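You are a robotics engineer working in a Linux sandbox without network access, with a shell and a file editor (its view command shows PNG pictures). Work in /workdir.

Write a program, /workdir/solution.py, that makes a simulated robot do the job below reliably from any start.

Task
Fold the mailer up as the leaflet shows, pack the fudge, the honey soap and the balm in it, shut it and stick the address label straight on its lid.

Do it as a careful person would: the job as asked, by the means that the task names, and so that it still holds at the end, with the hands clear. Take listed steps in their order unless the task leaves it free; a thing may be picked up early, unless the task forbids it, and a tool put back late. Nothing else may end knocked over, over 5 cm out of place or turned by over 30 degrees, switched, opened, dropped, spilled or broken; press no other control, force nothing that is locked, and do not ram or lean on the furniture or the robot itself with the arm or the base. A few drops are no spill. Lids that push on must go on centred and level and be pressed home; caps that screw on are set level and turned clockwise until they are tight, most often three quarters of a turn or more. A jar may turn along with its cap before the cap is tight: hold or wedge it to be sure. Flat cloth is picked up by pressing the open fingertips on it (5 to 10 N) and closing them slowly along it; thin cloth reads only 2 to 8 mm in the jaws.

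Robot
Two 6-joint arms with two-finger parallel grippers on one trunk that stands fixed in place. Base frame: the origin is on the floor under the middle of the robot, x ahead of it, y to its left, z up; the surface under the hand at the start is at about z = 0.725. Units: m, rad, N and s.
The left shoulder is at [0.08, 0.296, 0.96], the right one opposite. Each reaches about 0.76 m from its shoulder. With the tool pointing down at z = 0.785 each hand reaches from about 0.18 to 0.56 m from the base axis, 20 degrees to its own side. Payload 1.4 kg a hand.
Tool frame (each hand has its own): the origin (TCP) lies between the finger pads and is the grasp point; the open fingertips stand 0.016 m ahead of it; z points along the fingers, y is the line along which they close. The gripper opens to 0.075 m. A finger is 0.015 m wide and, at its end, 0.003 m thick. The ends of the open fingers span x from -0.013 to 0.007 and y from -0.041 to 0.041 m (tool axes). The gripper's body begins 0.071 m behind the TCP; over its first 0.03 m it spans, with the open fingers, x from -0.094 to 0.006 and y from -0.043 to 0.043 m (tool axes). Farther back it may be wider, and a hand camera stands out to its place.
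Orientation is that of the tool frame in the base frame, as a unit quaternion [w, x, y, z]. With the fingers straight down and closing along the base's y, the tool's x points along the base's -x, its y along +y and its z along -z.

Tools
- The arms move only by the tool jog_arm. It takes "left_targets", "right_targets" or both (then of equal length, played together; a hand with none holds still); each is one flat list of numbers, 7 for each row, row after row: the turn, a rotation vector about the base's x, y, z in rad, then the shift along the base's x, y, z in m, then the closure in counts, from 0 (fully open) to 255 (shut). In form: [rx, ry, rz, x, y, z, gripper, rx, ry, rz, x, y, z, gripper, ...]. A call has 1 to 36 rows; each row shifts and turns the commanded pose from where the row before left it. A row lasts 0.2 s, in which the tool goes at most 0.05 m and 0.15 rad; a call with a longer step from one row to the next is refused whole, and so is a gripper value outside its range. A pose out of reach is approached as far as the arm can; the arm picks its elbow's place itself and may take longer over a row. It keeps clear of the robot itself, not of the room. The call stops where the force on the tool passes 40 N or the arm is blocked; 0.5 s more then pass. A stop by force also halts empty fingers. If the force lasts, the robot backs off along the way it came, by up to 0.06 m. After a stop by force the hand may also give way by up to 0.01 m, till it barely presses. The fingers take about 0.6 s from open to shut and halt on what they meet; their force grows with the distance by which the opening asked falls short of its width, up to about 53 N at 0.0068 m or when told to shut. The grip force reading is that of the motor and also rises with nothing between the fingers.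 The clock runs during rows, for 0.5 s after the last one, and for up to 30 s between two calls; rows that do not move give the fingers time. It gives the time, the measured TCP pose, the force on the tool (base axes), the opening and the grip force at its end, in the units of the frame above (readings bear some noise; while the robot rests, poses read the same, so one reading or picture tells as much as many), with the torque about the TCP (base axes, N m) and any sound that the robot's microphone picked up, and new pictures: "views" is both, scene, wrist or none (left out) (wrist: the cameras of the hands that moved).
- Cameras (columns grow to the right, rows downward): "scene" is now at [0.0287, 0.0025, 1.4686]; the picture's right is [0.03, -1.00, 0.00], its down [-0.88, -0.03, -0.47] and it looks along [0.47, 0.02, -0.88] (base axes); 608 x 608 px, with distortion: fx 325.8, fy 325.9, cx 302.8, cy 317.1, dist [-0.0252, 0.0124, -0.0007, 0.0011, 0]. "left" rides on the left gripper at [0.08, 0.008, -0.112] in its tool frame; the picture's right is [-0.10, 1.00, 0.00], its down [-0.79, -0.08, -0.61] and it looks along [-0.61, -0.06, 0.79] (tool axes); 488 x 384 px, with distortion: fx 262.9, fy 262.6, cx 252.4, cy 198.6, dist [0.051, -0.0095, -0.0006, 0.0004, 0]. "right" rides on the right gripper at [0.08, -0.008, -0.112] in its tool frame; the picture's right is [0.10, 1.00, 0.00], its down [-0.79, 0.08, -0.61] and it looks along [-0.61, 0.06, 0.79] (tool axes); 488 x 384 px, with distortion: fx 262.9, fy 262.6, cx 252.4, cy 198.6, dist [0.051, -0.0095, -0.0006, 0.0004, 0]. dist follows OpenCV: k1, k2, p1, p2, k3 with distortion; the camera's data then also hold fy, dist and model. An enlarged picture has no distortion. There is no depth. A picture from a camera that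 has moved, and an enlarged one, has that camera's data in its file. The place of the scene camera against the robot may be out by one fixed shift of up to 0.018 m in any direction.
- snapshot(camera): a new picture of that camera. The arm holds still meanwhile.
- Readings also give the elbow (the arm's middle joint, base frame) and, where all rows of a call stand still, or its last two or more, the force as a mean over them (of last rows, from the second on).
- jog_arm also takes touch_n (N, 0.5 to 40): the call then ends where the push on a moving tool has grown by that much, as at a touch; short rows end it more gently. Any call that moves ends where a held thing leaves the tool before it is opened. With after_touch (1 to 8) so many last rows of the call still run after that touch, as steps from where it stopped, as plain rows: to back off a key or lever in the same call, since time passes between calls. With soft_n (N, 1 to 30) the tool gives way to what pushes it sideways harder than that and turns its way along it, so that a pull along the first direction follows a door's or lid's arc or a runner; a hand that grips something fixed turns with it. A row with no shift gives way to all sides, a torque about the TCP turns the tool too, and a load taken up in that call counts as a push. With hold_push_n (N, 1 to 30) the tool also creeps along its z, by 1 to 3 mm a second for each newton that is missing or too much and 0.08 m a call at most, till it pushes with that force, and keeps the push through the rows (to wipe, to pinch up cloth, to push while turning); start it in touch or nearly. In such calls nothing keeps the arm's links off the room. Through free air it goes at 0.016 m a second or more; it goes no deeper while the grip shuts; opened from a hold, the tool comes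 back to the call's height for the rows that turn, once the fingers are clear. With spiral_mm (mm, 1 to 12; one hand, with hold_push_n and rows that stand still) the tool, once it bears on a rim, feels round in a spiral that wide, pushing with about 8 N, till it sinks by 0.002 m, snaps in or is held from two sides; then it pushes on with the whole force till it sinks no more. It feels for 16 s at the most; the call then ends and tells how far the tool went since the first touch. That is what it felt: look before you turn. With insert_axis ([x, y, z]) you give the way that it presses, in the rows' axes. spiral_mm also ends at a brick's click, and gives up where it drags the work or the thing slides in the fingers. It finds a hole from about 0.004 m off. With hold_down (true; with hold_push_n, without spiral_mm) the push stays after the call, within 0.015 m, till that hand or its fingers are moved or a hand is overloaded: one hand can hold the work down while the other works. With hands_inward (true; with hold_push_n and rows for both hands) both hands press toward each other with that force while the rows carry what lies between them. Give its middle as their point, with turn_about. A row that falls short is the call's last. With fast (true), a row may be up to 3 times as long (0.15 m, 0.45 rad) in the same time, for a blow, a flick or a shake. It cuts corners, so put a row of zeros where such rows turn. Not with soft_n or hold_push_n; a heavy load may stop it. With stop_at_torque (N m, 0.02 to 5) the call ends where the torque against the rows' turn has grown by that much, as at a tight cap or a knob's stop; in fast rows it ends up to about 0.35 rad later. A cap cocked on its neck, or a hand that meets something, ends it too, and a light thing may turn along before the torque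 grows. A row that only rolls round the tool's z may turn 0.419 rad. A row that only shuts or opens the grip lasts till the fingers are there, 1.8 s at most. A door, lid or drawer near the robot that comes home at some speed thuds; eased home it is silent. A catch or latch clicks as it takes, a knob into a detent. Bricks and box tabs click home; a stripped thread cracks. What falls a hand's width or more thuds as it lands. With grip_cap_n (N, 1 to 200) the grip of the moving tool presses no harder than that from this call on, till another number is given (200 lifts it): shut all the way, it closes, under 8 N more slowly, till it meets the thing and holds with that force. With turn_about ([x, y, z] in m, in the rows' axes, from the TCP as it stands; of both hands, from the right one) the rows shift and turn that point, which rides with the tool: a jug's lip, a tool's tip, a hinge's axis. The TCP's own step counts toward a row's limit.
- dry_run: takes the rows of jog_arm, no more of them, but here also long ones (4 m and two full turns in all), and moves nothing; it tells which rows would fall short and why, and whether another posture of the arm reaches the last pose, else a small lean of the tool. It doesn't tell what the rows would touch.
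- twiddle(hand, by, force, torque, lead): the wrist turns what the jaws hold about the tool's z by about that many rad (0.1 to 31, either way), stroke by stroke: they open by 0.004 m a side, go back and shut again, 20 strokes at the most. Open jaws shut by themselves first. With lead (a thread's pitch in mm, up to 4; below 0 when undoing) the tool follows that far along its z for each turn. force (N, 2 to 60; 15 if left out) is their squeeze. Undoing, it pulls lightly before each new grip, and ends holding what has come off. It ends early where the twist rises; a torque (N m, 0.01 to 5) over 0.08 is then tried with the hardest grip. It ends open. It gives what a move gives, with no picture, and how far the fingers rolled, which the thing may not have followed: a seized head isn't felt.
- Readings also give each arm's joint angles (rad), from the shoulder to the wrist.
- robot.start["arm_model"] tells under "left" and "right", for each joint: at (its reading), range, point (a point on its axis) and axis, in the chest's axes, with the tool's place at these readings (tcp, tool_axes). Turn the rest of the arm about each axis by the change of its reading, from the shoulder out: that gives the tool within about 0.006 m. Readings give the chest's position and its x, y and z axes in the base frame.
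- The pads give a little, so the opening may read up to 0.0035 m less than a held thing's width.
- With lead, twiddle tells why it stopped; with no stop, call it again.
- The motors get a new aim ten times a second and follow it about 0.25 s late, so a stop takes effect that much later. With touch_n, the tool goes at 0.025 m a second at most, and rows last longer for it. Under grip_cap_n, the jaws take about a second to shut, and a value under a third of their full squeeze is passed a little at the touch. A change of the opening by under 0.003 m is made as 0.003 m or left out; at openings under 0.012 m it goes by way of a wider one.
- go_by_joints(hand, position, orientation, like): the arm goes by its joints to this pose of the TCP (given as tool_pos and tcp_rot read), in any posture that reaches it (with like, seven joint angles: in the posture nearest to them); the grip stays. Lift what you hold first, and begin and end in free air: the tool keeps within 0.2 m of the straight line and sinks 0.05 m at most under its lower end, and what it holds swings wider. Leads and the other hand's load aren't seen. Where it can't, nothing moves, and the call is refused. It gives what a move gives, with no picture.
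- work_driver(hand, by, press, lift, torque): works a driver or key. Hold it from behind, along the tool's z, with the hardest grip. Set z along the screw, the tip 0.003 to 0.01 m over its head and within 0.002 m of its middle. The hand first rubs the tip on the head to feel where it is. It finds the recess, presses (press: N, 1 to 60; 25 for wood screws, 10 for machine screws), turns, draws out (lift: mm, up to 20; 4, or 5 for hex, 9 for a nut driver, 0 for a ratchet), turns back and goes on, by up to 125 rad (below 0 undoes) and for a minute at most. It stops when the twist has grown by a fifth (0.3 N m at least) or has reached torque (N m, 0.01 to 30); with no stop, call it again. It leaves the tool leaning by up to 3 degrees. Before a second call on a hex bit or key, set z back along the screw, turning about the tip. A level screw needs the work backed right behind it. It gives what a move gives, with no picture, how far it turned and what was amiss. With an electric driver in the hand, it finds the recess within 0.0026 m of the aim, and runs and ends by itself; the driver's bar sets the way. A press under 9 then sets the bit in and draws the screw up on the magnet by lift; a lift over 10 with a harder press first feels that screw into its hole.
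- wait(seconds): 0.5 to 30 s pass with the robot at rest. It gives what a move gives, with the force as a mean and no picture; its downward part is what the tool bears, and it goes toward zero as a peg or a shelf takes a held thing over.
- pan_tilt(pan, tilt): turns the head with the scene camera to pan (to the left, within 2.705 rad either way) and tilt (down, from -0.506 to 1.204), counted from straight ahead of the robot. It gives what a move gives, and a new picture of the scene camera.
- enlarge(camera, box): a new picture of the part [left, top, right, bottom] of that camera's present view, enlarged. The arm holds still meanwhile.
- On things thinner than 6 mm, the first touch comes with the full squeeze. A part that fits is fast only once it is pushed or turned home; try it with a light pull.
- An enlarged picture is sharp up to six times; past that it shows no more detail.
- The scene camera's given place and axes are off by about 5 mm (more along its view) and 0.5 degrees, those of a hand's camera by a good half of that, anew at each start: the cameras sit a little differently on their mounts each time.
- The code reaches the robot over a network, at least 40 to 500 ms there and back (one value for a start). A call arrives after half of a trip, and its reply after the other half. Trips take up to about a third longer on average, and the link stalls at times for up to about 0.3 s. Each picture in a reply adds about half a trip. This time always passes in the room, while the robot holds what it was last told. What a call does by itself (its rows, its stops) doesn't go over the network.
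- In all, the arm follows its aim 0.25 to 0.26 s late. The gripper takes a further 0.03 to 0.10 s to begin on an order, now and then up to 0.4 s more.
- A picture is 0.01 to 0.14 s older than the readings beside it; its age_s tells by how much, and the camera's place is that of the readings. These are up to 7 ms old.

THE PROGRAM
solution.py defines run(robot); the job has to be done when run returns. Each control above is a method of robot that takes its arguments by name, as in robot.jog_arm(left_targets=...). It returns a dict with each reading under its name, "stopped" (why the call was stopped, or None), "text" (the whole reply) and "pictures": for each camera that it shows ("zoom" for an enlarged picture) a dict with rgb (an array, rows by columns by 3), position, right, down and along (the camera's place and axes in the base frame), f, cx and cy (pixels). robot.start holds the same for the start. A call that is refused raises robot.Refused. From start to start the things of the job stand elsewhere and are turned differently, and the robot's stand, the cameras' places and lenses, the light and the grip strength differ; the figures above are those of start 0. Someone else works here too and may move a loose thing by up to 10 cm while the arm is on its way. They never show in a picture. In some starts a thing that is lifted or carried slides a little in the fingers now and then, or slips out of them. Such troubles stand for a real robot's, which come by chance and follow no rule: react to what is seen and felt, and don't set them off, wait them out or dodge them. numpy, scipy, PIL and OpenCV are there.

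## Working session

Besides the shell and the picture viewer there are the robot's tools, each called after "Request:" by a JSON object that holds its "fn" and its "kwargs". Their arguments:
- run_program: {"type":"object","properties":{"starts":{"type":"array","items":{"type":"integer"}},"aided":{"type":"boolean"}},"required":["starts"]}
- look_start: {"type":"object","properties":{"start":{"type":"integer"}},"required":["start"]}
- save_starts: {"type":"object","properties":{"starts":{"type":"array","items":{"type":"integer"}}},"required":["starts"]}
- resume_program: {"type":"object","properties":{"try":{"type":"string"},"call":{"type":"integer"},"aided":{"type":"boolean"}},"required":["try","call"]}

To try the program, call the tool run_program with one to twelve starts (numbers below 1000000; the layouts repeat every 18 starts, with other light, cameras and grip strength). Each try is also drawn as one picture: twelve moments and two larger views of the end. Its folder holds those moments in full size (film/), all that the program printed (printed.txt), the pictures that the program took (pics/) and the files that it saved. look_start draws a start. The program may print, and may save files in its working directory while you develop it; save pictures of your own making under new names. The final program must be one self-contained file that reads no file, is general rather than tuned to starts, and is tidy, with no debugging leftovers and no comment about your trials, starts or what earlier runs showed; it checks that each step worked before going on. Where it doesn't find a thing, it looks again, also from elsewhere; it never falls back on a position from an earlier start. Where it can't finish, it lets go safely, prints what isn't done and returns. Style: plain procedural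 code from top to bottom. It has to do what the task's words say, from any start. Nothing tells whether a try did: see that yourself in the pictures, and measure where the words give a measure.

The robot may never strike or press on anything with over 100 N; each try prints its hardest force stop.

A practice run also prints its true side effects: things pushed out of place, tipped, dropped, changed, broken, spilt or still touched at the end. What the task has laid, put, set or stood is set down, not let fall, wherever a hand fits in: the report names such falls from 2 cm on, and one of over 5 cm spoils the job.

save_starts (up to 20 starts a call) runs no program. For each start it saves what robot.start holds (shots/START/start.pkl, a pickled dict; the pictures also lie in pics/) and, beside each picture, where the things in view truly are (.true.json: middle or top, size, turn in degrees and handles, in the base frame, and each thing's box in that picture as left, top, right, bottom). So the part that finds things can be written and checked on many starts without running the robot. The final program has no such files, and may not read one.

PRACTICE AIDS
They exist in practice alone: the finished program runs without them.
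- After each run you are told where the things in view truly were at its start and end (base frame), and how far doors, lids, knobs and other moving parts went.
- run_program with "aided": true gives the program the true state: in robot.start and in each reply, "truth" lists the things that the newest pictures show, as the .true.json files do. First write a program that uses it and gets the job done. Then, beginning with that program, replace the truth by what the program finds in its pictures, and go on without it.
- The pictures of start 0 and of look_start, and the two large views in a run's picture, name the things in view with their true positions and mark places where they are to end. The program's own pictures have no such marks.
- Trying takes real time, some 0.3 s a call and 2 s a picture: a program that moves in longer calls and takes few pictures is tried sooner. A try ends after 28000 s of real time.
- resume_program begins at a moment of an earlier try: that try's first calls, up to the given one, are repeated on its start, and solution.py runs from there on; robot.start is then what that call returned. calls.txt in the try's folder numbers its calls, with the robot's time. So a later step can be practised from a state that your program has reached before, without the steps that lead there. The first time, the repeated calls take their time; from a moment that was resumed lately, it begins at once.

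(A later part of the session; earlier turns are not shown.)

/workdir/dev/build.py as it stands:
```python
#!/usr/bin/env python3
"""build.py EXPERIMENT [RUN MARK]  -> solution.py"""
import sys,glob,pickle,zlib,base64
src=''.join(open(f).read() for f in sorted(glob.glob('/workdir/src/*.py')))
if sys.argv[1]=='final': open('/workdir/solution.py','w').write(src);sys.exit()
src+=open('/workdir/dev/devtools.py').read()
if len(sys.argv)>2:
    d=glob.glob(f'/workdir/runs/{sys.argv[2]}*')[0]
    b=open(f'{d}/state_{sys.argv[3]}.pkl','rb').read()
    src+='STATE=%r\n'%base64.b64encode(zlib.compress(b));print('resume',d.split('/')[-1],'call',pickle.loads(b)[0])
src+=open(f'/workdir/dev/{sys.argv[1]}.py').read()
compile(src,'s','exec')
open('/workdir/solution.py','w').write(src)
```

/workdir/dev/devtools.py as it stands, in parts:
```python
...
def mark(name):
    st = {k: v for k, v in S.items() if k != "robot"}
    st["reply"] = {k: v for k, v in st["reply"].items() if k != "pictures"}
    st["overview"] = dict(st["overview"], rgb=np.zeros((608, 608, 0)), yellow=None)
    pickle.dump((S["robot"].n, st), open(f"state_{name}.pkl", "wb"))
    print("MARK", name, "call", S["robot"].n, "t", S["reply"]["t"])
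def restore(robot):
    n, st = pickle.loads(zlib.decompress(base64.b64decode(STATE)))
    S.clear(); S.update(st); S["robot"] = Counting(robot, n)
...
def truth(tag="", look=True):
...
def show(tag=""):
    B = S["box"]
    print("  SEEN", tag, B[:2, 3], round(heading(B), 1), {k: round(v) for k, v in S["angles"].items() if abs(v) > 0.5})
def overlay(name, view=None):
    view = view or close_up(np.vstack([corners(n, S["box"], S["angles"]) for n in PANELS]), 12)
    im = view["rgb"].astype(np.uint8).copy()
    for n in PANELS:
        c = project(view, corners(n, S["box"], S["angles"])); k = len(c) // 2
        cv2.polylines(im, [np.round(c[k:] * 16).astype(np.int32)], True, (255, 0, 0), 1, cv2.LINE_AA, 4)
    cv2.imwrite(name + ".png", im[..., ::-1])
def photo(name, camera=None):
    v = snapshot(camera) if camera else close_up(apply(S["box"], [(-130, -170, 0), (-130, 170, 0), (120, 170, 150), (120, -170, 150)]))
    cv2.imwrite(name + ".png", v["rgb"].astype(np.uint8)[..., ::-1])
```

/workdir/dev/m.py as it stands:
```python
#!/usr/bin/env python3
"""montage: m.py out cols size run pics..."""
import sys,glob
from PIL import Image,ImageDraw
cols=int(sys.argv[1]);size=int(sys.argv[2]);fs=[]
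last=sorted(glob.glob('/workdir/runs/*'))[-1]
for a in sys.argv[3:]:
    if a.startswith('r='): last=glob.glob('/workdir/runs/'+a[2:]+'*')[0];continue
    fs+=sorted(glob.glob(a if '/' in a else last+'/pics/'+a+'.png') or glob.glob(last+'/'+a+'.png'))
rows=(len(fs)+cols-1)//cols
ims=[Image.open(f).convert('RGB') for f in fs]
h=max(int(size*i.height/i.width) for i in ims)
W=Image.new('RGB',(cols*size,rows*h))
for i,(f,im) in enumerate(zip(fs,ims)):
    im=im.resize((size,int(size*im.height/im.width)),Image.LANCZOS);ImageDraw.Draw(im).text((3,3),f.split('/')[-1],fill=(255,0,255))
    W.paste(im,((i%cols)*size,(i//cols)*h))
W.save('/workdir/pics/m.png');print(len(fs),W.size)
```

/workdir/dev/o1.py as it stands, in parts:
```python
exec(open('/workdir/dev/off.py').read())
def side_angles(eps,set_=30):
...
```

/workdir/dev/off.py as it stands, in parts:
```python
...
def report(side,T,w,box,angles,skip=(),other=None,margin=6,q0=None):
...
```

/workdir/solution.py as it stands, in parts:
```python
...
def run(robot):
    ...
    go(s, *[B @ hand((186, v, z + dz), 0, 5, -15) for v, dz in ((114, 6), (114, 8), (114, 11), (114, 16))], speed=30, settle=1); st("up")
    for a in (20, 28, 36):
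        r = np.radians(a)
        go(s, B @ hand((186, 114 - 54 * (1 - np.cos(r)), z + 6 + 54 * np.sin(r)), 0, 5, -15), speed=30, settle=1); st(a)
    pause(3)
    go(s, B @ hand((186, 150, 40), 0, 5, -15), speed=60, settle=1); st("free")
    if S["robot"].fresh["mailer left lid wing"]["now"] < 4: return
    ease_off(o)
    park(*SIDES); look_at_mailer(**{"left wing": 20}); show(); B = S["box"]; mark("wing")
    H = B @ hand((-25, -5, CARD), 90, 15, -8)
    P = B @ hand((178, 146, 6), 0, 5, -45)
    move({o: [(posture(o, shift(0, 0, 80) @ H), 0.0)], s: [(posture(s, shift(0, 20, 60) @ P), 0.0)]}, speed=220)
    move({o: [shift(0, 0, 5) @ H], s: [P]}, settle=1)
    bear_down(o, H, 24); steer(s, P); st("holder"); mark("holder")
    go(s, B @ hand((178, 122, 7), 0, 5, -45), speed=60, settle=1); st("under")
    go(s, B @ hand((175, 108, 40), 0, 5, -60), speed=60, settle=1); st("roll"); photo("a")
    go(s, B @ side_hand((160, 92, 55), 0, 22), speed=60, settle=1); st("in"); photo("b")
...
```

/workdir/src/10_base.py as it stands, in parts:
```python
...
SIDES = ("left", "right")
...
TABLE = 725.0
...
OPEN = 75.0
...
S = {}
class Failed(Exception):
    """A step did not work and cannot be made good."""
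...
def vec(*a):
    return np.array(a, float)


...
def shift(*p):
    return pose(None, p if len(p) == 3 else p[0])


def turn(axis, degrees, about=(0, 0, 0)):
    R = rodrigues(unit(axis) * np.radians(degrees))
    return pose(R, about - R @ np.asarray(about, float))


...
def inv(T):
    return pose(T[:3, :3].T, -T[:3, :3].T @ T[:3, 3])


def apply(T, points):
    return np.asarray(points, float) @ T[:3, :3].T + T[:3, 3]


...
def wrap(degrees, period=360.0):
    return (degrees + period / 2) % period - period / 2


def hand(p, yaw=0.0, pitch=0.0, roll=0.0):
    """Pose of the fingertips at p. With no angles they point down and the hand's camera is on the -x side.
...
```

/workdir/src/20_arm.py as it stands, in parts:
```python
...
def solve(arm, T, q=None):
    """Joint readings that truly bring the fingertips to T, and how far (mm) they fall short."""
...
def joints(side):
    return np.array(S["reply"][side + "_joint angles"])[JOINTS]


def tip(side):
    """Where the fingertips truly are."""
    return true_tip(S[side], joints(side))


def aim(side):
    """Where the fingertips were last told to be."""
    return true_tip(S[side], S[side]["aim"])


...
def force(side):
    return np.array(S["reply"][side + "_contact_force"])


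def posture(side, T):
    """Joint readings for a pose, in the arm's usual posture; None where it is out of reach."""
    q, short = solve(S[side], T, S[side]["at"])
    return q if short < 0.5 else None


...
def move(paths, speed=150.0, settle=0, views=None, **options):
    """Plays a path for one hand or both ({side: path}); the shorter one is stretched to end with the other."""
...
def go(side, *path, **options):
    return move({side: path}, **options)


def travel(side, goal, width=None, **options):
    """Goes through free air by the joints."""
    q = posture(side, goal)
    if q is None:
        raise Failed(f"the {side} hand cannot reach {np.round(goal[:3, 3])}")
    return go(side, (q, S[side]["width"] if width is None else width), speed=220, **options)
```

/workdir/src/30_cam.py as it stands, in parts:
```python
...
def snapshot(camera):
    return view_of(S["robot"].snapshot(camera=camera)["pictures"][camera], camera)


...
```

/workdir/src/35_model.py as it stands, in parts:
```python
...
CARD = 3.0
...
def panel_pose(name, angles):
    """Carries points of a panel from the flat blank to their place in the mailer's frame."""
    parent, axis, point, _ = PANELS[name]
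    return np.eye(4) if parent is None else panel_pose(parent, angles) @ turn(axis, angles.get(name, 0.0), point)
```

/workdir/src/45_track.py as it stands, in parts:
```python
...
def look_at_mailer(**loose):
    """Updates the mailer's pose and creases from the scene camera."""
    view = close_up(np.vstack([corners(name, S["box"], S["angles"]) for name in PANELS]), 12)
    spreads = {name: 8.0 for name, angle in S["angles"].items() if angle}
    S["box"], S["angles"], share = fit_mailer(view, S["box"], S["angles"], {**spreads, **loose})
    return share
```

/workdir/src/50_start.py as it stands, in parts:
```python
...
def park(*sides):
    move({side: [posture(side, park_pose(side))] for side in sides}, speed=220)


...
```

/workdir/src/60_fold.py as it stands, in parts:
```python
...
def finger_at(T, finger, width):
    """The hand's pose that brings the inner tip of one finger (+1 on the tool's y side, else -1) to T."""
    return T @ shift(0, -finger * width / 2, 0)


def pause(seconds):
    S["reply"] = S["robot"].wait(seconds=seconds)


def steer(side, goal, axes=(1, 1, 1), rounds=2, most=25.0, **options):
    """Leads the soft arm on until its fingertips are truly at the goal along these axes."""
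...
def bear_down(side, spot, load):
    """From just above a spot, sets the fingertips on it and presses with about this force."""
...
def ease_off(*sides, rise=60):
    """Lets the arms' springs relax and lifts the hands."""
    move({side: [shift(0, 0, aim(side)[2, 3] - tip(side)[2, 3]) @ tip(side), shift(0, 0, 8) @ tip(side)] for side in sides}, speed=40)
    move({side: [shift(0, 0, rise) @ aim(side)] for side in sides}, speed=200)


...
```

View /workdir/pics/m.png

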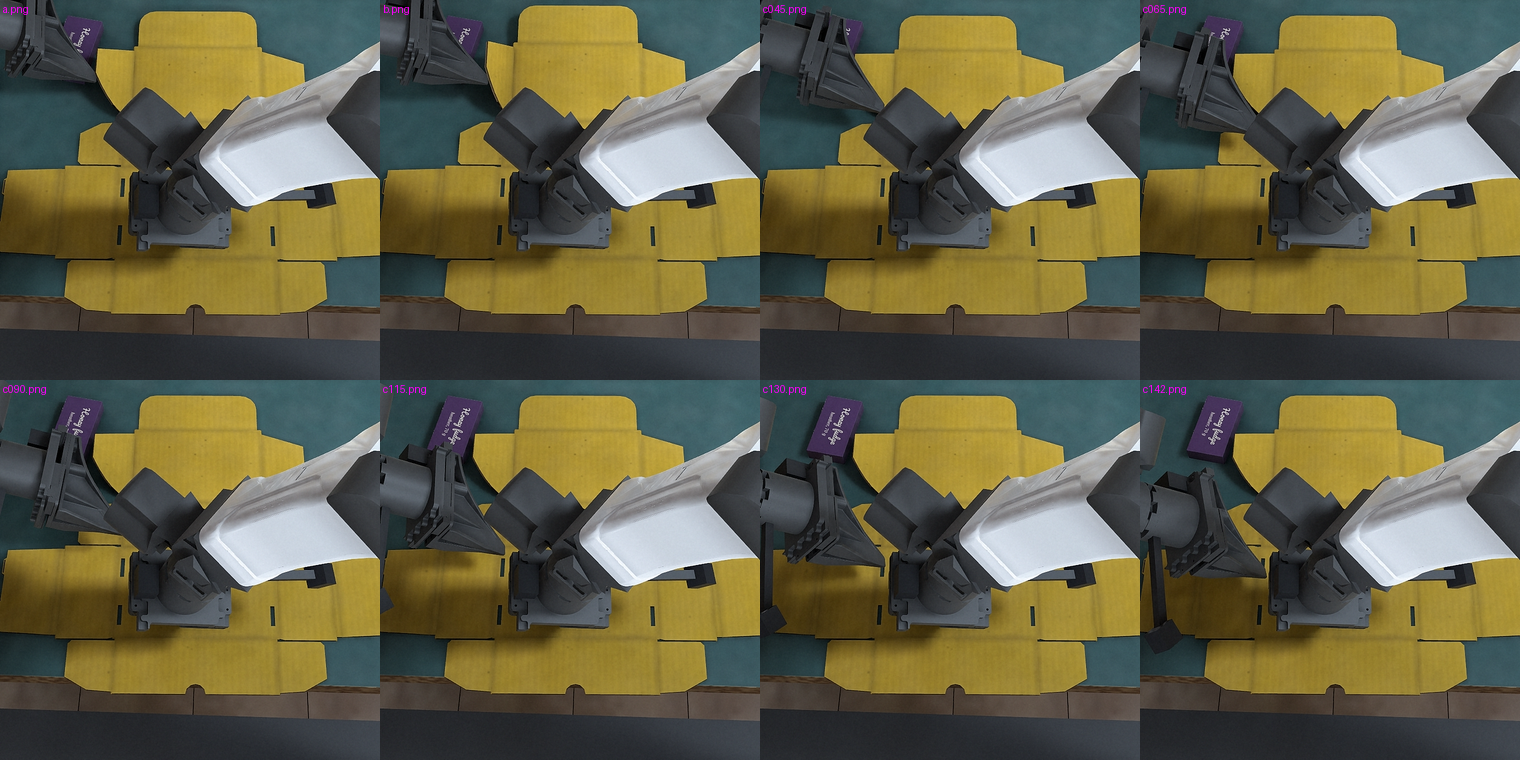

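```bash
cd /workdir
cat >> dev/devtools.py <<'EOF'
def side_hand(p, az, el, spin=0): return hand(p, -az, 0, -(90 - el)) @ turn(Z, spin)
def shove(name, to, yaw_to):
    snapshot("scene"); t = S["robot"].fresh[name]
    p = vec(1e3 * t["centre"][0] + 21, 1e3 * t["centre"][1] - 1.5, TABLE + 4)
    yaw = wrap(t["yaw"], 180)
    pitch = next(a for a in (0, 10, 20, 30, 40) if posture("left", hand(p + 70 * Z, yaw, a)) is not None)
    G, D = hand(p, yaw, pitch), hand((*to, TABLE + 5), yaw_to, pitch)
    travel("left", shift(0, 0, 70) @ G, OPEN); go("left", G, settle=1); go("left", 30.0, grip_cap_n=6, settle=4)
    go("left", shift(0, 0, 70) @ G, shift(0, 0, 70) @ D, D, OPEN, shift(0, 0, 70) @ D); go("left", 0.0, grip_cap_n=200)
def st(t, *sides):
    B = inv(S["box"])
    print("  ", t, *[f"{s[0].upper()} {(B @ tip(s))[:3, 3]} aim{(B @ aim(s))[:3, 3]} F{B[:3, :3] @ force(s)}" for s in sides], end=" "); truth()
EOF
cat > dev/x5.py <<'EOF'
def hold(o, H, load):
    travel(o, shift(0, 0, 80) @ H, 0.0); go(o, shift(0, 0, 5) @ H, settle=1)
    bear_down(o, H, load)
    S["box"] = shift((tip(o) - H)[:3, 3] * (1, 1, 0)) @ S["box"]
def run(robot):
    restore(robot)
    global rep
    rep = lambda *a: None
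    s, o = "left", "right"
    shove("fudge", (330, 460), 0); park(s)
    look_at_mailer(); show(); mark("clear")
    H = S["box"] @ hand((-25, -5, CARD), 90, 15, -8)
    hold(o, H, 24); B = S["box"]
    low = lambda p, az, el, spin=0: finger_at(B @ side_hand(p, az, el, spin), 1, OPEN)
    P = low((178, 146, 5), 0, 23)
    travel(s, shift(0, 20, 60) @ P, OPEN); go(s, P, settle=1); steer(s, P); st("ready", s); mark("ready")
    go(s, low((178, 100, 5), 0, 23), speed=60, settle=1); st("under", s)
    go(s, low((175, 96, 25), 0, 15), speed=60, settle=1); st("lift", s); photo("a")
    for th, v, el, spin in [(25, 78, 8, 10), (45, 74, 5, 25), (65, 74, 5, 40)]:
        p = apply(panel_pose("back", {"back": th}), (56.5 + 110, v, 0))
        go(s, low(p, 0, el, -spin), speed=60, settle=1); st(th, s); photo(f"c{th:03d}")
    mark("first")
EOF
cat > dev/o2.py <<'EOF'
exec(open('/workdir/dev/off.py').read())
def side_hand(p,az,el,spin=0): return hand(p,-az,0,-(90-el))@turn(Z,spin)
for bx,by,yaw in [(285,60,0),(351,16,5),(320,60,10)]:
    box=shift(bx,by,TABLE)@turn(Z,yaw);print('box',bx,by,yaw)
    H=(box@hand((-25,-5,3),90,15,-8),0)
    low = lambda p, az, el, spin=0: finger_at(box @ side_hand(p, az, el, spin), 1, OPEN)
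    q=None
    print(low((178,146,5),0,23)[:3,3]-box[:3,3])
    for th,r,v,el,spin in [(2,121,100,23,0),(11,120,96,15,0),(25,110,78,8,10),(45,110,74,5,25),(65,110,74,5,40)]:
        ang={'back':th,'left wing':20}
        p=apply(panel_pose('back',ang),(56.5+r,v,0))
        m,q=report('left',low(p,0,el,-spin),OPEN,box,ang,other=H,q0=q)
        print('  ',th,m,np.degrees(q).round())
EOF
python3 dev/o2.py
```

```text
box 285 60 0
[178.  131.3  39.5]
   2 j5:21, other 148 upper/wrist [-2. 65. 79. 40. 23. -4.]
   11 j5:13, other 149 upper/wrist [ -3.  67.  76.  48.  15. -11.]
   25 j5:6, fB-lid -1, fB-left wing -1, other 141 cam/plate [-2. 66. 80. 48.  8. -4.]
   45 j5:3, fB-lid -1, fB-left wing -1, other 125 fB/plate [-2. 64. 82. 55.  5.  3.]
   65 j5:4, fB-lid -1, fB-left wing -1, other 91 fB/plate [-2. 59. 92. 54.  6. 15.]
box 351 16 5
[165.9 146.4  39.5]
   2 j5:22, other 152 cam/plate [ 1. 69. 71. 25. 24. 16.]
   11 j5:14, other 157 cam/plate [ 0. 68. 75. 18. 16. 20.]
   25 j5:8, fB-lid -1, fB-left wing -1, other 141 cam/plate [  1.  65.  87. -11.  10.  49.]
   45 j5:6, fB-lid -1, fB-left wing -1, other 125 fB/plate [  2.  62.  96. -31.   8.  79.]
   65 j5:7, fB-lid -1, fB-left wing -1, other 91 fB/plate [  2.  57. 106. -38.   9.  95.]
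box 320 60 10
[152.5 160.3  39.5]
   2 j5:21, other 152 cam/plate [-6. 61. 89. 22. 23.  9.]
   11 j5:13, other 157 cam/plate [-7. 61. 90. 20. 15. 10.]
   25 j5:7, fB-lid -1, fB-left wing -1, other 141 cam/plate [ -6.  58. 100.  -3.   9.  35.]
   45 j5:4, fB-lid -1, fB-left wing -1, other 125 fB/plate [ -6.  55. 109. -21.   6.  63.]
   65 j5:4, fB-lid -1, fB-left wing -1, other 91 fB/plate [ -6.  50. 118. -26.   6.  78.]
```

```bash
cd /workdir; sed -i 's/(25, 78, 8, 10), (45, 74, 5, 25), (65, 74, 5, 40)/(25, 78, 14, 10), (45, 74, 14, 25), (65, 74, 14, 40)/; s/low(p, 0, el, -spin)/low(p, 0, el, spin)/' dev/x5.py; python3 dev/build.py x5 035 wing
```

```text
resume 035_start0 call 98
```

Request:
{"fn": "resume_program", "kwargs": {"try": "035_start0", "call": 98, "aided": true}}

```text
start 0: the program ran to its end; ended at 204 s after 34 calls; force stops 1, the hardest at 40 N; side effects: gift is still touched; gift left dust is still touched; hp fudge was dropped, not set down; fudge was let fall 15 cm into its place; picture: runs/036_start0/film.png
truly, at the start (base frame, m): mailer middle [0.406, -0.031, 0.726], turned -90.0 degrees; fudge middle [0.55, 0.192, 0.734], turned 158.0 degrees; mailer inside top [0.41, -0.031, 0.728], turned -90.0 degrees; honey soap middle [0.38, 0.367, 0.734], turned -55.0 degrees; balm middle [0.502, 0.295, 0.734], turned 175.0 degrees; address label middle [0.464, -0.336, 0.8], turned -123.0 degrees; mailer left inner wall middle [0.405, 0.164, 0.726], turned to 0.0 degrees (shut 90.0, open 0.0); mailer left wall top middle [0.405, 0.129, 0.726], turned to 0.0 degrees (shut 90.0, open 0.0); mailer left outer wall middle [0.406, 0.094, 0.726], turned to -0.0 degrees (shut 90.0, open 0.0); label feeder middle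 [0.498, -0.358, 0.762], turned -123.0 degrees; mailer left front ear middle [0.319, 0.084, 0.726], turned to -0.0 degrees (shut 90.0, open 0.0); mailer left back ear middle [0.492, 0.085, 0.726], turned to 0.0 degrees (shut 90.0, open 0.0); mailer left lid wing middle [0.58, 0.075, 0.726], turned to 0.0 degrees (shut 90.0, open 0.0); mailer front wall middle [0.318, -0.031, 0.726], turned to 0.0 degrees (shut 90.0, open 0.0); mailer right inner wall middle [0.406, -0.225, 0.726], turned to 0.0 degrees (shut 90.0, open 0.0); mailer back wall middle [0.494, -0.03, 0.726], turned to -0.0 degrees (shut 90.0, open 0.0)
truly, at the end (base frame, m): mailer middle [0.331, 0.016, 0.726], turned -86.0 degrees; fudge middle [0.441, 0.343, 0.734], turned -106.0 degrees; mailer inside top [0.335, 0.016, 0.728], turned -86.0 degrees; honey soap middle [0.379, 0.367, 0.734], turned -55.0 degrees; balm middle [0.501, 0.289, 0.734], turned 175.0 degrees; mailer left lid wing middle [0.434, 0.127, 0.831], turned to 21.8 degrees (shut 90.0, open 0.0); mailer front wall middle [0.244, 0.009, 0.727], turned to 0.2 degrees (shut 90.0, open 0.0); mailer lid middle [0.449, 0.025, 0.827], turned to 7.0 degrees (shut 90.0, open 0.0); mailer back wall middle [0.406, 0.022, 0.753], turned to 55.3 degrees (shut 90.0, open 0.0); mailer left back ear middle [0.396, 0.136, 0.751], turned to 0.1 degrees (shut 90.0, open 0.0); mailer right outer wall middle [0.341, -0.109, 0.726], turned to 0.0 degrees (shut 90.0, open 0.0); mailer tuck flap middle [0.487, 0.028, 0.9], turned to 0.0 degrees (shut 90.0, open 0.0); mailer right front ear middle [0.253, -0.105, 0.727], turned to 0.0 degrees (shut 90.0, open 0.0); mailer left outer wall middle [0.322, 0.141, 0.727], turned to 0.1 degrees (shut 90.0, open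 0.0); mailer left front ear middle [0.236, 0.124, 0.727], turned to 0.1 degrees (shut 90.0, open 0.0); mailer right wall top middle [0.343, -0.143, 0.727], turned to 0.5 degrees (shut 90.0, open 0.0)
truly, parts that move: mailer left inner wall turns from 90 (shut) to 0 (open) degrees: 0 at the start, 0 to 0 on the way, -0 at the end; mailer left wall top turns from 90 (shut) to 0 (open) degrees: 0 at the start, 0 to 1.1 on the way, 1 at the end; mailer left outer wall turns from 90 (shut) to 0 (open) degrees: -0 at the start, -0 to 0.1 on the way, 0.1 at the end; mailer left front ear turns from 90 (shut) to 0 (open) degrees: -0 at the start, -0 to 0.1 on the way, 0.1 at the end; mailer left back ear turns from 90 (shut) to 0 (open) degrees: 0 at the start, 0 to 0.1 on the way, 0.1 at the end; mailer left lid wing turns from 90 (shut) to 0 (open) degrees: 0 at the start, 0 to 36.3 on the way, 21.8 at the end; mailer front wall turns from 90 (shut) to 0 (open) degrees: 0 at the start, 0 to 0.2 on the way, 0.2 at the end; mailer right inner wall turns from 90 (shut) to 0 (open) degrees: 0 at the start, 0 to 0 on the way, -0 at the end
   [stop] 103 stopped in row 21 (left hand): the force on the tool passed its limit at 40 N (the readings are from after the stop); the commanded pose is now the me
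  SEEN  [350.7  15.5] 5.2 {'left wing': 14}
MARK clear call 106 t 176.2
   ready L [177.3 130.4  39.1] aim[175.4 126.1  37.2] F[ 4.6  1.4 -0.5] T 118  box[330, 17, 726],-85,0 Lw=13
MARK ready call 118 t 193.7
   under L [180.   91.6  39.1] aim[178.   85.3  39.5] F[ 3.5  1.4 -2.5] T 120  box[330, 17, 726],-85,0 Lw=16
   lift L [177.4  93.5  54.8] aim[175.   86.3  61.2] F[ 5.2  1.7 -4.3] T 122  box[330, 17, 726],-85,0 B=4 Lw=20 L=1
   25 L [158.9  78.6  73.8] aim[150.3  69.1  82.5] F[ 3.9  3.  -3.6] T 125  box[331, 16, 726],-85,0 B=14 Lw=24 L=6
   45 L [131.1  74.5 103.3] aim[119.5  65.8 111.2] F[ 5.8  3.1 -2.3] T 128  box[331, 16, 726],-86,0 B=33 Lw=24 L=7
   65 L [ 91.2  74.7 123.5] aim[ 80.2  67.1 128.4] F[ 1.4  0.2 -2. ] T 131  box[331, 16, 726],-86,0 B=55 Lw=22 L=7
MARK first call 132 t 203.6
```

```bash
cd /workdir; python3 dev/m.py 4 380 a 'c0*'
```

```text
4 (1520, 380)
```

View /workdir/pics/m.png

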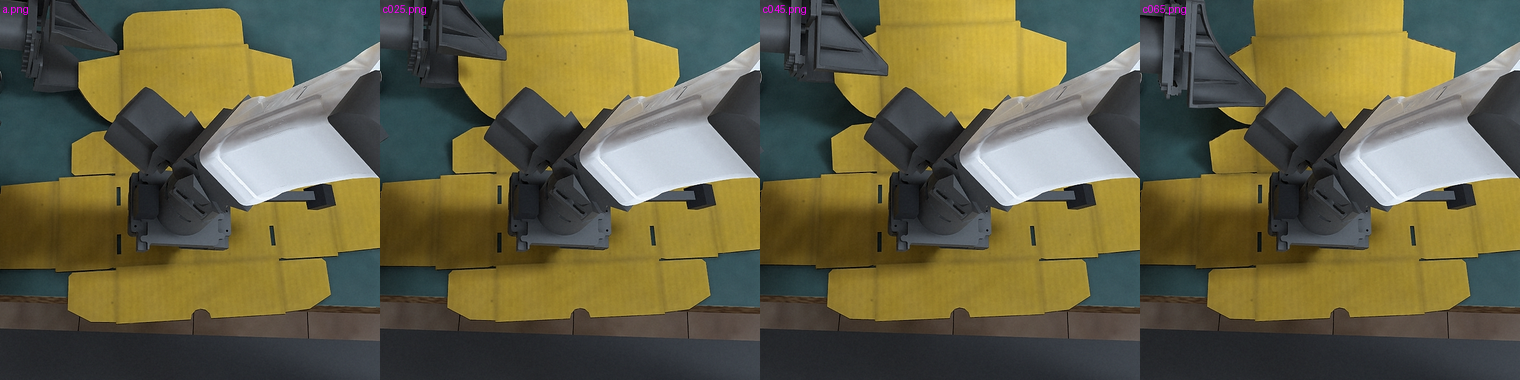

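```bash
cd /workdir; cat > dev/x6.py <<'EOF'
def run(robot):
    restore(robot)
    s, o, B = "left", "right", S["box"]
    low = lambda p, az, el, spin=0: finger_at(B @ side_hand(p, az, el, spin), 1, OPEN)
    at = lambda th, r, v, w: apply(panel_pose("back", {"back": th}), (56.5 + r, v, w))
    go(s, low(at(82, 110, 72, 0), 0, 14, 55), speed=60, settle=1); pause(3); st("top", s)
    go(s, low(at(35, 110, 78, 0), 0, 14, 20), low(at(33, 110, 160, 0), 0, 14, 20), speed=100, settle=1); st("out", s)
    go(s, (B @ side_hand(at(35, 75, 160, -12), 12, 15), 0.0), B @ side_hand(at(35, 75, 76, -12), 12, 15), speed=100, settle=1); st("in", s); mark("second")
    for th, r, az, el in [(50, 68, 12, 15), (70, 60, 12, 15), (90, 54, 8, 20), (115, 52, 0, 35), (130, 52, -5, 40), (142, 52, -10, 45), (155, 52, -10, 45)]:
        go(s, B @ side_hand(at(th, r, 74, -5), az, el), speed=60, settle=1); st(th, s, o); photo(f"c{th:03d}")
    mark("over")
EOF
python3 dev/build.py x6 036 first
```

```text
resume 036_start0 call 132
```

Request:
{"fn": "resume_program", "kwargs": {"try": "036_start0", "call": 132, "aided": true}}

```text
start 0: the program ran to its end; ended at 228 s after 28 calls; force stops 1, the hardest at 40 N; side effects: gift is still touched; gift back is still touched; gift flap is still touched; gift left dust is still touched; gift left back ear is still touched; hp fudge was dropped, not set down; picture: runs/037_start0/film.png
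truly, at the start (base frame, m): mailer middle [0.406, -0.031, 0.726], turned -90.0 degrees; fudge middle [0.55, 0.192, 0.734], turned 158.0 degrees; mailer inside top [0.41, -0.031, 0.728], turned -90.0 degrees; honey soap middle [0.38, 0.367, 0.734], turned -55.0 degrees; balm middle [0.502, 0.295, 0.734], turned 175.0 degrees; address label middle [0.464, -0.336, 0.8], turned -123.0 degrees; mailer left inner wall middle [0.405, 0.164, 0.726], turned to 0.0 degrees (shut 90.0, open 0.0); mailer left wall top middle [0.405, 0.129, 0.726], turned to 0.0 degrees (shut 90.0, open 0.0); mailer left outer wall middle [0.406, 0.094, 0.726], turned to -0.0 degrees (shut 90.0, open 0.0); label feeder middle [0.498, -0.358, 0.762], turned -123.0 degrees; mailer left front ear middle [0.319, 0.084, 0.726], turned to -0.0 degrees (shut 90.0, open 0.0); mailer left back ear middle [0.492, 0.085, 0.726], turned to 0.0 degrees (shut 90.0, open 0.0); mailer left lid wing middle [0.58, 0.075, 0.726], turned to 0.0 degrees (shut 90.0, open 0.0); mailer front wall middle [0.318, -0.031, 0.726], turned to 0.0 degrees (shut 90.0, open 0.0); mailer right inner wall middle [0.406, -0.225, 0.726], turned to 0.0 degrees (shut 90.0, open 0.0); mailer back wall middle [0.494, -0.03, 0.726], turned to -0.0 degrees (shut 90.0, open 0.0)
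truly, at the end (base frame, m): mailer middle [0.331, 0.016, 0.726], turned -86.0 degrees; fudge middle [0.441, 0.343, 0.734], turned -106.0 degrees; mailer inside top [0.335, 0.016, 0.728], turned -86.0 degrees; honey soap middle [0.379, 0.367, 0.734], turned -55.0 degrees; balm middle [0.501, 0.289, 0.734], turned 175.0 degrees; mailer left back ear middle [0.365, 0.134, 0.753], turned to 3.2 degrees (shut 90.0, open 0.0); mailer front wall middle [0.244, 0.009, 0.727], turned to 0.2 degrees (shut 90.0, open 0.0); mailer left lid wing middle [0.345, 0.121, 0.839], turned to 18.4 degrees (shut 90.0, open 0.0); mailer back wall middle [0.375, 0.019, 0.755], turned to 114.3 degrees (shut 90.0, open 0.0); mailer left outer wall middle [0.322, 0.141, 0.726], turned to -0.0 degrees (shut 90.0, open 0.0); mailer left wall top middle [0.319, 0.175, 0.727], turned to 0.9 degrees (shut 90.0, open 0.0); mailer lid middle [0.36, 0.018, 0.839], turned to -23.0 degrees (shut 90.0, open 0.0); mailer right outer wall middle [0.341, -0.109, 0.726], turned to 0.0 degrees (shut 90.0, open 0.0); mailer right front ear middle [0.253, -0.105, 0.727], turned to 0.0 degrees (shut 90.0, open 0.0); mailer left inner wall middle [0.317, 0.21, 0.727], turned to -0.0 degrees (shut 90.0, open 0.0); mailer right back ear middle [0.384, -0.095, 0.754], turned to 0.1 degrees (shut 90.0, open 0.0)
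truly, parts that move: mailer left inner wall turns from 90 (shut) to 0 (open) degrees: 0 at the start, 0 to 0 on the way, -0 at the end; mailer left wall top turns from 90 (shut) to 0 (open) degrees: 0 at the start, 0 to 1 on the way, 0.9 at the end; mailer left outer wall turns from 90 (shut) to 0 (open) degrees: -0 at the start, -0 to 0.1 on the way, -0 at the end; mailer left front ear turns from 90 (shut) to 0 (open) degrees: -0 at the start, -0 to 0.1 on the way, 0.1 at the end; mailer left back ear turns from 90 (shut) to 0 (open) degrees: 0 at the start, 0 to 4.3 on the way, 3.2 at the end; mailer left lid wing turns from 90 (shut) to 0 (open) degrees: 0 at the start, 0 to 24.2 on the way, 18.4 at the end; mailer front wall turns from 90 (shut) to 0 (open) degrees: 0 at the start, 0 to 0.2 on the way, 0.2 at the end; mailer right inner wall turns from 90 (shut) to 0 (open) degrees: 0 at the start, 0 to 0 on the way, -0 at the end
   top L [ 51.7  73.4 129. ] aim[ 42.6  66.8 131.1] F[ 4.3  3.  -1.4] T 135  box[331, 16, 726],-86,0 B=76 Lw=19 L=6
   out L [139.6 157.5  94.5] aim[136.7 151.5  94.3] F[-3.4 -1.8  1.9] T 137  box[331, 16, 726],-86,0 B=36 Lw=18
   in L [126.4  83.   32.3] aim[125.7  76.   33.5] F[ 3.2  1.1 -2.7] T 139  box[331, 16, 726],-86,0 B=36 Lw=18 Lt=1 L=1
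MARK second call 139 t 215.3
   50 L [108.2  80.6  45.6] aim[105.2  74.   49.4] F[ 3.2  2.2 -2.3] R [-23.7  -6.3   1.9] aim[-27.4  -4.5  -1.5] F[-2.4 -2.8 17.5] T 141  box[331, 16, 726],-86,0 B=46 Lw=18 Lt=1
   70 L [88.2 79.9 53.7] aim[83.1 74.  55.7] F[ 5.6  2.2 -2.1] R [-23.7  -6.3   1.9] aim[-27.4  -4.5  -1.5] F[-3.  -3.  16.9] T 144  box[331, 16, 726],-86,0 B=66 Lw=18 Lt=1
   90 L [70.4 79.2 55.1] aim[63.  74.  55.5] F[ 5.7  1.7 -0.6] R [-23.7  -6.3   1.9] aim[-27.4  -4.5  -1.5] F[-2.7 -2.  16.8] T 147  box[331, 16, 726],-86,0 B=84 Lw=18 Lt=1
   115 L [55.7 77.8 52.2] aim[40.4 74.  51.4] F[5.8 3.1 1.3] R [-23.7  -6.3   1.9] aim[-27.4  -4.5  -1.5] F[-2.7 -1.9 17. ] T 150  box[331, 16, 726],-86,0 B=100 Lw=18 Lt=1 L=-3
   130 L [51.  78.  48.7] aim[28.1 74.  45.5] F[7.8 5.8 4.4] R [-23.7  -6.3   1.9] aim[-27.4  -4.5  -1.5] F[-2.2 -2.  17.7] T 153  box[331, 16, 726],-86,0 B=105 Lbe=2 Lw=18 Lt=1 L=-10
   142 L [48.9 76.4 45.6] aim[19.5 74.  38.6] F[6.1 6.2 5.7] R [-23.7  -6.3   1.9] aim[-27.4  -4.5  -1.5] F[-2.3 -1.4 17.6] T 156  box[331, 16, 726],-86,0 B=109 Lbe=4 Lw=18 Lt=1 L=-15
   155 L [44.7 74.1 39.9] aim[12.1 74.  29.4] F[ 5.2  6.7 10. ] R [-23.5  -6.5   2. ] aim[-27.4  -4.5  -1.5] F[-2.8 -0.8 16.5] T 159  box[331, 16, 726],-86,0 B=114 Lbe=3 Lw=18 Lt=1 L=-23
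MARK over call 160 t 227.5
```

```bash
cd /workdir; python3 dev/m.py 4 380 'c0*' 'c1*'
```

```text
7 (1520, 760)
```

View /workdir/pics/m.png

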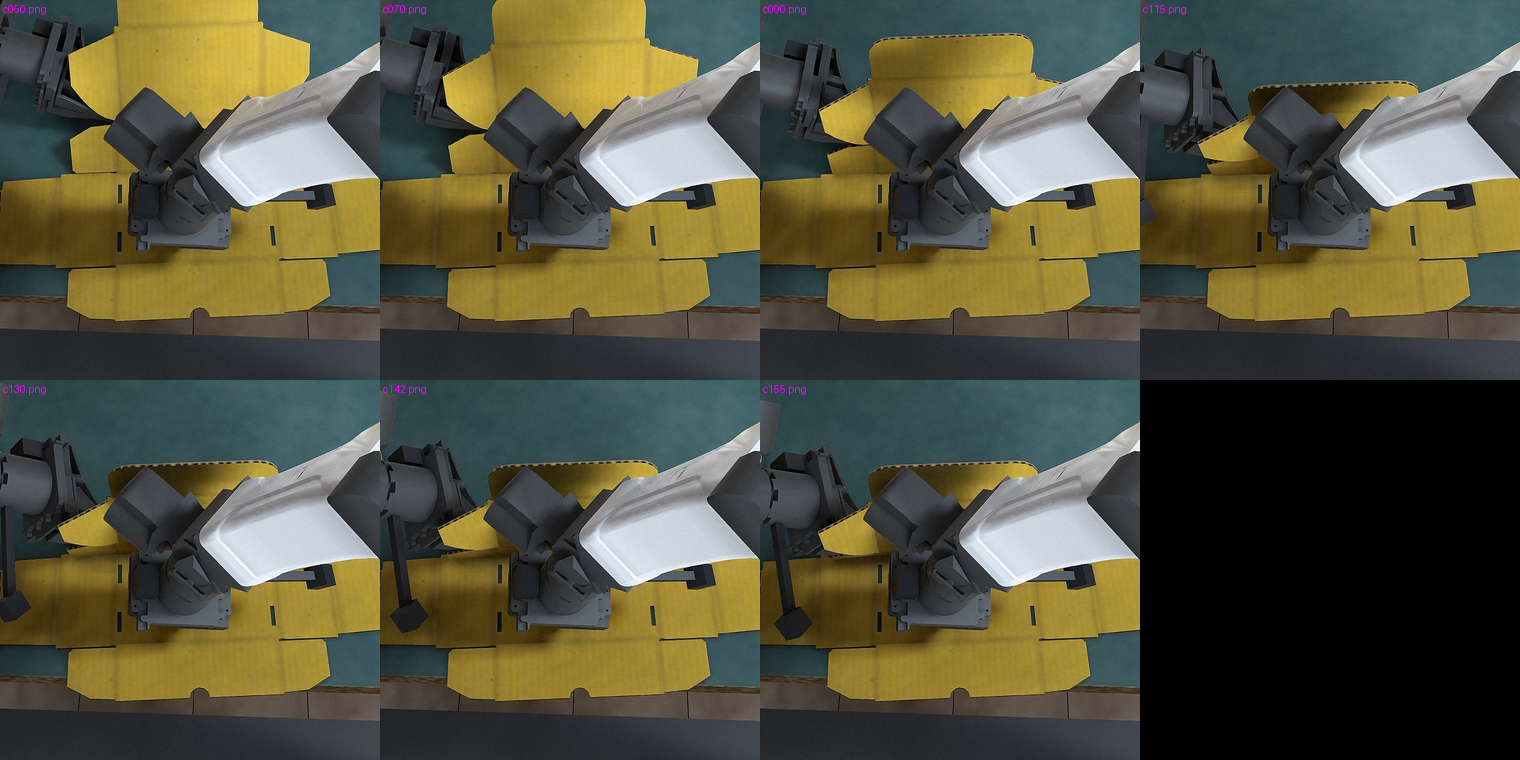

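```bash
cd /workdir; grep -n "" runs/036_start0/calls.txt | sed -n 99,107p | cut -c1-200; ls runs/036_start0/film; python3 dev/m.py 4 380 'runs/036_start0/film/0[1-4]*'
```

```text
99:99 158.7 s snapshot
100:100 161.9 s jog_arm
101:101 163.4 s jog_arm
102:102 167.0 s jog_arm
103:103 171.9 s jog_arm
104:104 174.1 s jog_arm
105:105 176.2 s jog_arm
106:106 176.3 s enlarge
107:107 180.4 s jog_arm
00_116s.png
01_122s.png
02_129s.png
03_137s.png
04_144s.png
05_153s.png
06_159s.png
07_172s.png
08_182s.png
09_192s.png
10_204s.png
11_204s.png
4 (1520, 237)
```

View /workdir/pics/m.png

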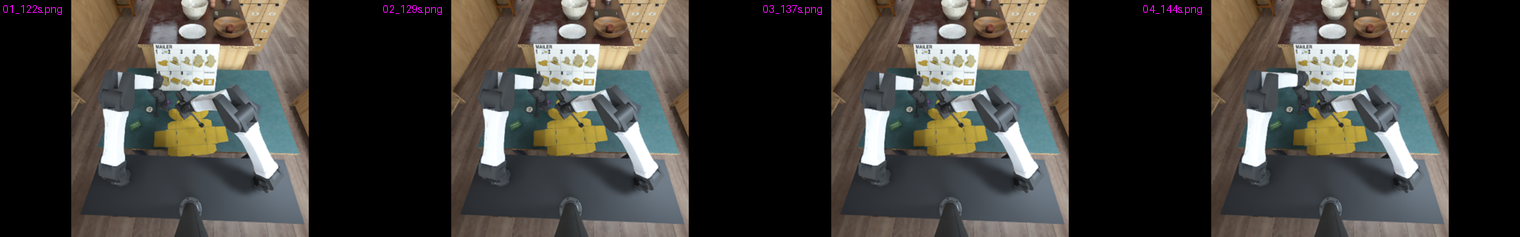

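```bash
cd /workdir; cat >> src/60_fold.py <<'EOF'


def lead(goals, share=1.0, **options):
    """Goes to poses against a load, ahead of them by as much as the soft joints are now behind."""
    paths = {}
    for side, T in goals.items():
        q, short = solve(S[side], T, joints(side))
        if short > 8:
            raise Failed(f"the {side} hand cannot reach {np.round(T[:3, 3])}")
        paths[side] = [q + share * (S[side]["aim"] - joints(side))]
    return move(paths, **{"speed": 80, **options})


def hold(side, spot, load, above=80):
    """Presses the shut fingers on a spot of the mailer, which follows them as far as they slide."""
    travel(side, shift(0, 0, above) @ spot, 0.0)
    go(side, shift(0, 0, 5) @ spot, settle=1)
    bear_down(side, spot, load)
    S["box"] = shift((tip(side) - spot)[:3, 3] * (1, 1, 0)) @ S["box"]
EOF
sed -i '/rep(side, f"bear/d' src/60_fold.py
cat > dev/x6.py <<'EOF'
def run(robot):
    restore(robot)
    s, o = "left", "right"
    ease_off(o, rise=20)
    hold(o, S["box"] @ hand((-32, -5, CARD), 90, 17, -17), 22, 25); B = S["box"]
    at = lambda th, r, v, w: apply(panel_pose("back", {"back": th}), (56.5 + r, v, w))
    for th, r, az, el in [(50, 68, 12, 15), (70, 60, 12, 15), (88, 55, 10, 20), (102, 53, 10, 25), (114, 52, 10, 30), (124, 52, 8, 35), (132, 52, 6, 38), (138, 52, 4, 40), (142, 52, 4, 40), (142, 52, 4, 40)]:
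        lead({s: B @ side_hand(at(th, r, 74, -5), az, el)}); st(th, s)
        if th in (114, 132, 142): photo(f"c{th:03d}")
    pause(6); st("held", s, o)
    for th, r, az, el in [(110, 52, 10, 30), (70, 55, 12, 15)]:
        go(s, B @ side_hand(at(th, r, 74, -5), az, el), speed=80)
    go(s, B @ side_hand(at(70, 55, 170, -5), az, el)); st("free", s, o)
    ease_off(o); go(s, shift(0, 0, 100) @ aim(s)); park(*SIDES)
    S["angles"].update(back=85, lid=-20)
    print(look_at_mailer(back=10, lid=20, tuck=20, **{"left back ear": 8, "right back ear": 8})); show(); truth(); overlay("ov")
    mark("back")
EOF
python3 dev/build.py x6 037 second
```

```text
resume 037_start0 call 139
```

Request:
{"fn": "resume_program", "kwargs": {"try": "037_start0", "call": 139, "aided": true}}

```text
start 0: the program ran to its end; ended at 259 s after 46 calls; force stops 0; side effects: hp fudge was dropped, not set down; fudge was let fall 15 cm into its place; picture: runs/038_start0/film.png
truly, at the start (base frame, m): mailer middle [0.406, -0.031, 0.726], turned -90.0 degrees; fudge middle [0.55, 0.192, 0.734], turned 158.0 degrees; mailer inside top [0.41, -0.031, 0.728], turned -90.0 degrees; honey soap middle [0.38, 0.367, 0.734], turned -55.0 degrees; balm middle [0.502, 0.295, 0.734], turned 175.0 degrees; address label middle [0.464, -0.336, 0.8], turned -123.0 degrees; mailer left inner wall middle [0.405, 0.164, 0.726], turned to 0.0 degrees (shut 90.0, open 0.0); mailer left wall top middle [0.405, 0.129, 0.726], turned to 0.0 degrees (shut 90.0, open 0.0); mailer left outer wall middle [0.406, 0.094, 0.726], turned to -0.0 degrees (shut 90.0, open 0.0); label feeder middle [0.498, -0.358, 0.762], turned -123.0 degrees; mailer left front ear middle [0.319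, 0.084, 0.726], turned to -0.0 degrees (shut 90.0, open 0.0); mailer left back ear middle [0.492, 0.085, 0.726], turned to 0.0 degrees (shut 90.0, open 0.0); mailer left lid wing middle [0.58, 0.075, 0.726], turned to 0.0 degrees (shut 90.0, open 0.0); mailer front wall middle [0.318, -0.031, 0.726], turned to 0.0 degrees (shut 90.0, open 0.0); mailer right inner wall middle [0.406, -0.225, 0.726], turned to 0.0 degrees (shut 90.0, open 0.0); mailer back wall middle [0.494, -0.03, 0.726], turned to -0.0 degrees (shut 90.0, open 0.0)
truly, at the end (base frame, m): mailer middle [0.332, 0.017, 0.726], turned -85.0 degrees; fudge middle [0.441, 0.343, 0.734], turned -106.0 degrees; mailer inside top [0.336, 0.017, 0.728], turned -85.0 degrees; honey soap middle [0.379, 0.367, 0.734], turned -55.0 degrees; balm middle [0.501, 0.289, 0.734], turned 175.0 degrees; address label middle [0.464, -0.336, 0.8], turned -123.0 degrees; label feeder middle [0.498, -0.358, 0.762], turned -123.0 degrees; mailer left inner wall middle [0.317, 0.21, 0.727], turned to -0.0 degrees (shut 90.0, open 0.0); mailer left wall top middle [0.319, 0.176, 0.727], turned to 0.9 degrees (shut 90.0, open 0.0); mailer right inner wall middle [0.347, -0.177, 0.727], turned to -0.0 degrees (shut 90.0, open 0.0); mailer left lid wing middle [0.421, 0.128, 0.837], turned to 17.7 degrees (shut 90.0, open 0.0); mailer left back ear middle [0.388, 0.136, 0.755], turned to -1.3 degrees (shut 90.0, open 0.0); mailer left outer wall middle [0.322, 0.141, 0.727], turned to 0.0 degrees (shut 90.0, open 0.0); mailer right wall top middle [0.344, -0.143, 0.727], turned to 0.5 degrees (shut 90.0, open 0.0); mailer left front ear middle [0.236, 0.124, 0.727], turned to 0.0 degrees (shut 90.0, open 0.0)
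truly, parts that move: mailer left inner wall turns from 90 (shut) to 0 (open) degrees: 0 at the start, 0 to 0 on the way, -0 at the end; mailer left wall top turns from 90 (shut) to 0 (open) degrees: 0 at the start, 0 to 1 on the way, 0.9 at the end; mailer left outer wall turns from 90 (shut) to 0 (open) degrees: -0 at the start, -0 to 0.1 on the way, 0 at the end; mailer left front ear turns from 90 (shut) to 0 (open) degrees: -0 at the start, -0 to 0.1 on the way, 0 at the end; mailer left back ear turns from 90 (shut) to 0 (open) degrees: 0 at the start, -2.2 to 0.1 on the way, -1.3 at the end; mailer left lid wing turns from 90 (shut) to 0 (open) degrees: 0 at the start, 0 to 21.8 on the way, 17.7 at the end; mailer front wall turns from 90 (shut) to 0 (open) degrees: 0 at the start, 0 to 0.2 on the way, 0.2 at the end; mailer right inner wall turns from 90 (shut) to 0 (open) degrees: 0 at the start, 0 to 0 on the way, -0 at the end
   50 L [107.6  75.2  47. ] aim[104.1  67.6  51.2] F[ 4.7  3.  -3.1] T 150  box[331, 16, 726],-86,0 B=46 Lw=18 Lt=1
   70 L [84.  72.4 56.9] aim[79.2 67.  60.4] F[ 6.4  1.2 -2. ] T 152  box[331, 16, 726],-86,0 B=69 Lw=18 Lt=1
   88 L [65.  73.1 60.2] aim[59.2 68.5 59.9] F[ 5.  0. -3.] T 154  box[331, 16, 726],-86,0 B=88 Lw=18 Lt=1
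   102 L [53.5 73.4 54.7] aim[45.9 69.2 54.4] F[ 3.5  0.3 -1.2] T 156  box[331, 16, 726],-86,0 B=101 Lw=18 Lt=1
   114 L [44.8 73.2 52.9] aim[33.5 69.8 51.3] F[6.4 1.7 0.6] T 158  box[331, 16, 726],-86,0 B=110 Lw=18 Lt=1 L=-4
   124 L [38.9 71.9 50.5] aim[21.1 70.8 46.4] F[8.  2.6 1.1] T 161  box[331, 16, 726],-86,0 B=116 Lw=18 Lt=1 L=-11
   132 L [31.3 72.5 45.8] aim[ 8.3 73.5 40.2] F[8.8 1.  3.2] T 163  box[331, 16, 726],-86,0 B=124 Lw=18 Lt=1 L=-22
   138 L [24.1 72.7 40.9] aim[-1.2 75.6 35.4] F[7.6 0.5 3.3] T 166  box[331, 16, 726],-86,0 B=134 Lw=18 Lt=1 L=-34
   142 L [21.7 73.4 39.1] aim[-5.7 76.9 33.4] F[ 6.8 -1.6  2.8] T 168  box[331, 16, 726],-86,0 B=135 Lbe=-1 Lw=18 Lt=1 L=-36
   142 L [21.4 74.2 38.9] aim[-7.8 77.5 33.2] F[ 6.6 -1.7  4.8] T 171  box[331, 16, 726],-86,0 B=135 Lbe=-2 Lw=18 Lt=1 L=-36
   held L [21.4 73.9 39.1] aim[-7.8 77.5 33.2] F[ 6.  -0.9  5.3] R [-31.6  -4.7   3. ] aim[-33.3  -4.8  -0.1] F[-6.4 -2.  18.5] T 174  box[331, 16, 726],-85,0 B=136 Lbe=-2 Lw=18 Lt=1 L=-36
   free L [ 83.8 173.7  52.4] aim[ 81.4 170.   51. ] F[-4.2 -2.1  2. ] R [-31.6  -4.7   3. ] aim[-33.3  -4.8  -0.1] F[-6.3 -4.3 18.2] T 178  box[331, 16, 726],-85,0 B=75 Lbe=-1 Lw=18 Lt=1
0.9023972602739726
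  SEEN  [352.8  15.3] 4.4 {'left wing': 19, 'back': 76, 'lid': -20, 'tuck': -1, 'left back ear': 1}
T 184  box[332, 17, 726],-85,0 Lbe=-1 Lw=18 Lt=1
MARK back call 185 t 257.7
```

```bash
cd /workdir; python3 dev/m.py 4 380 'c1*' ov
```

```text
4 (1520, 380)
```

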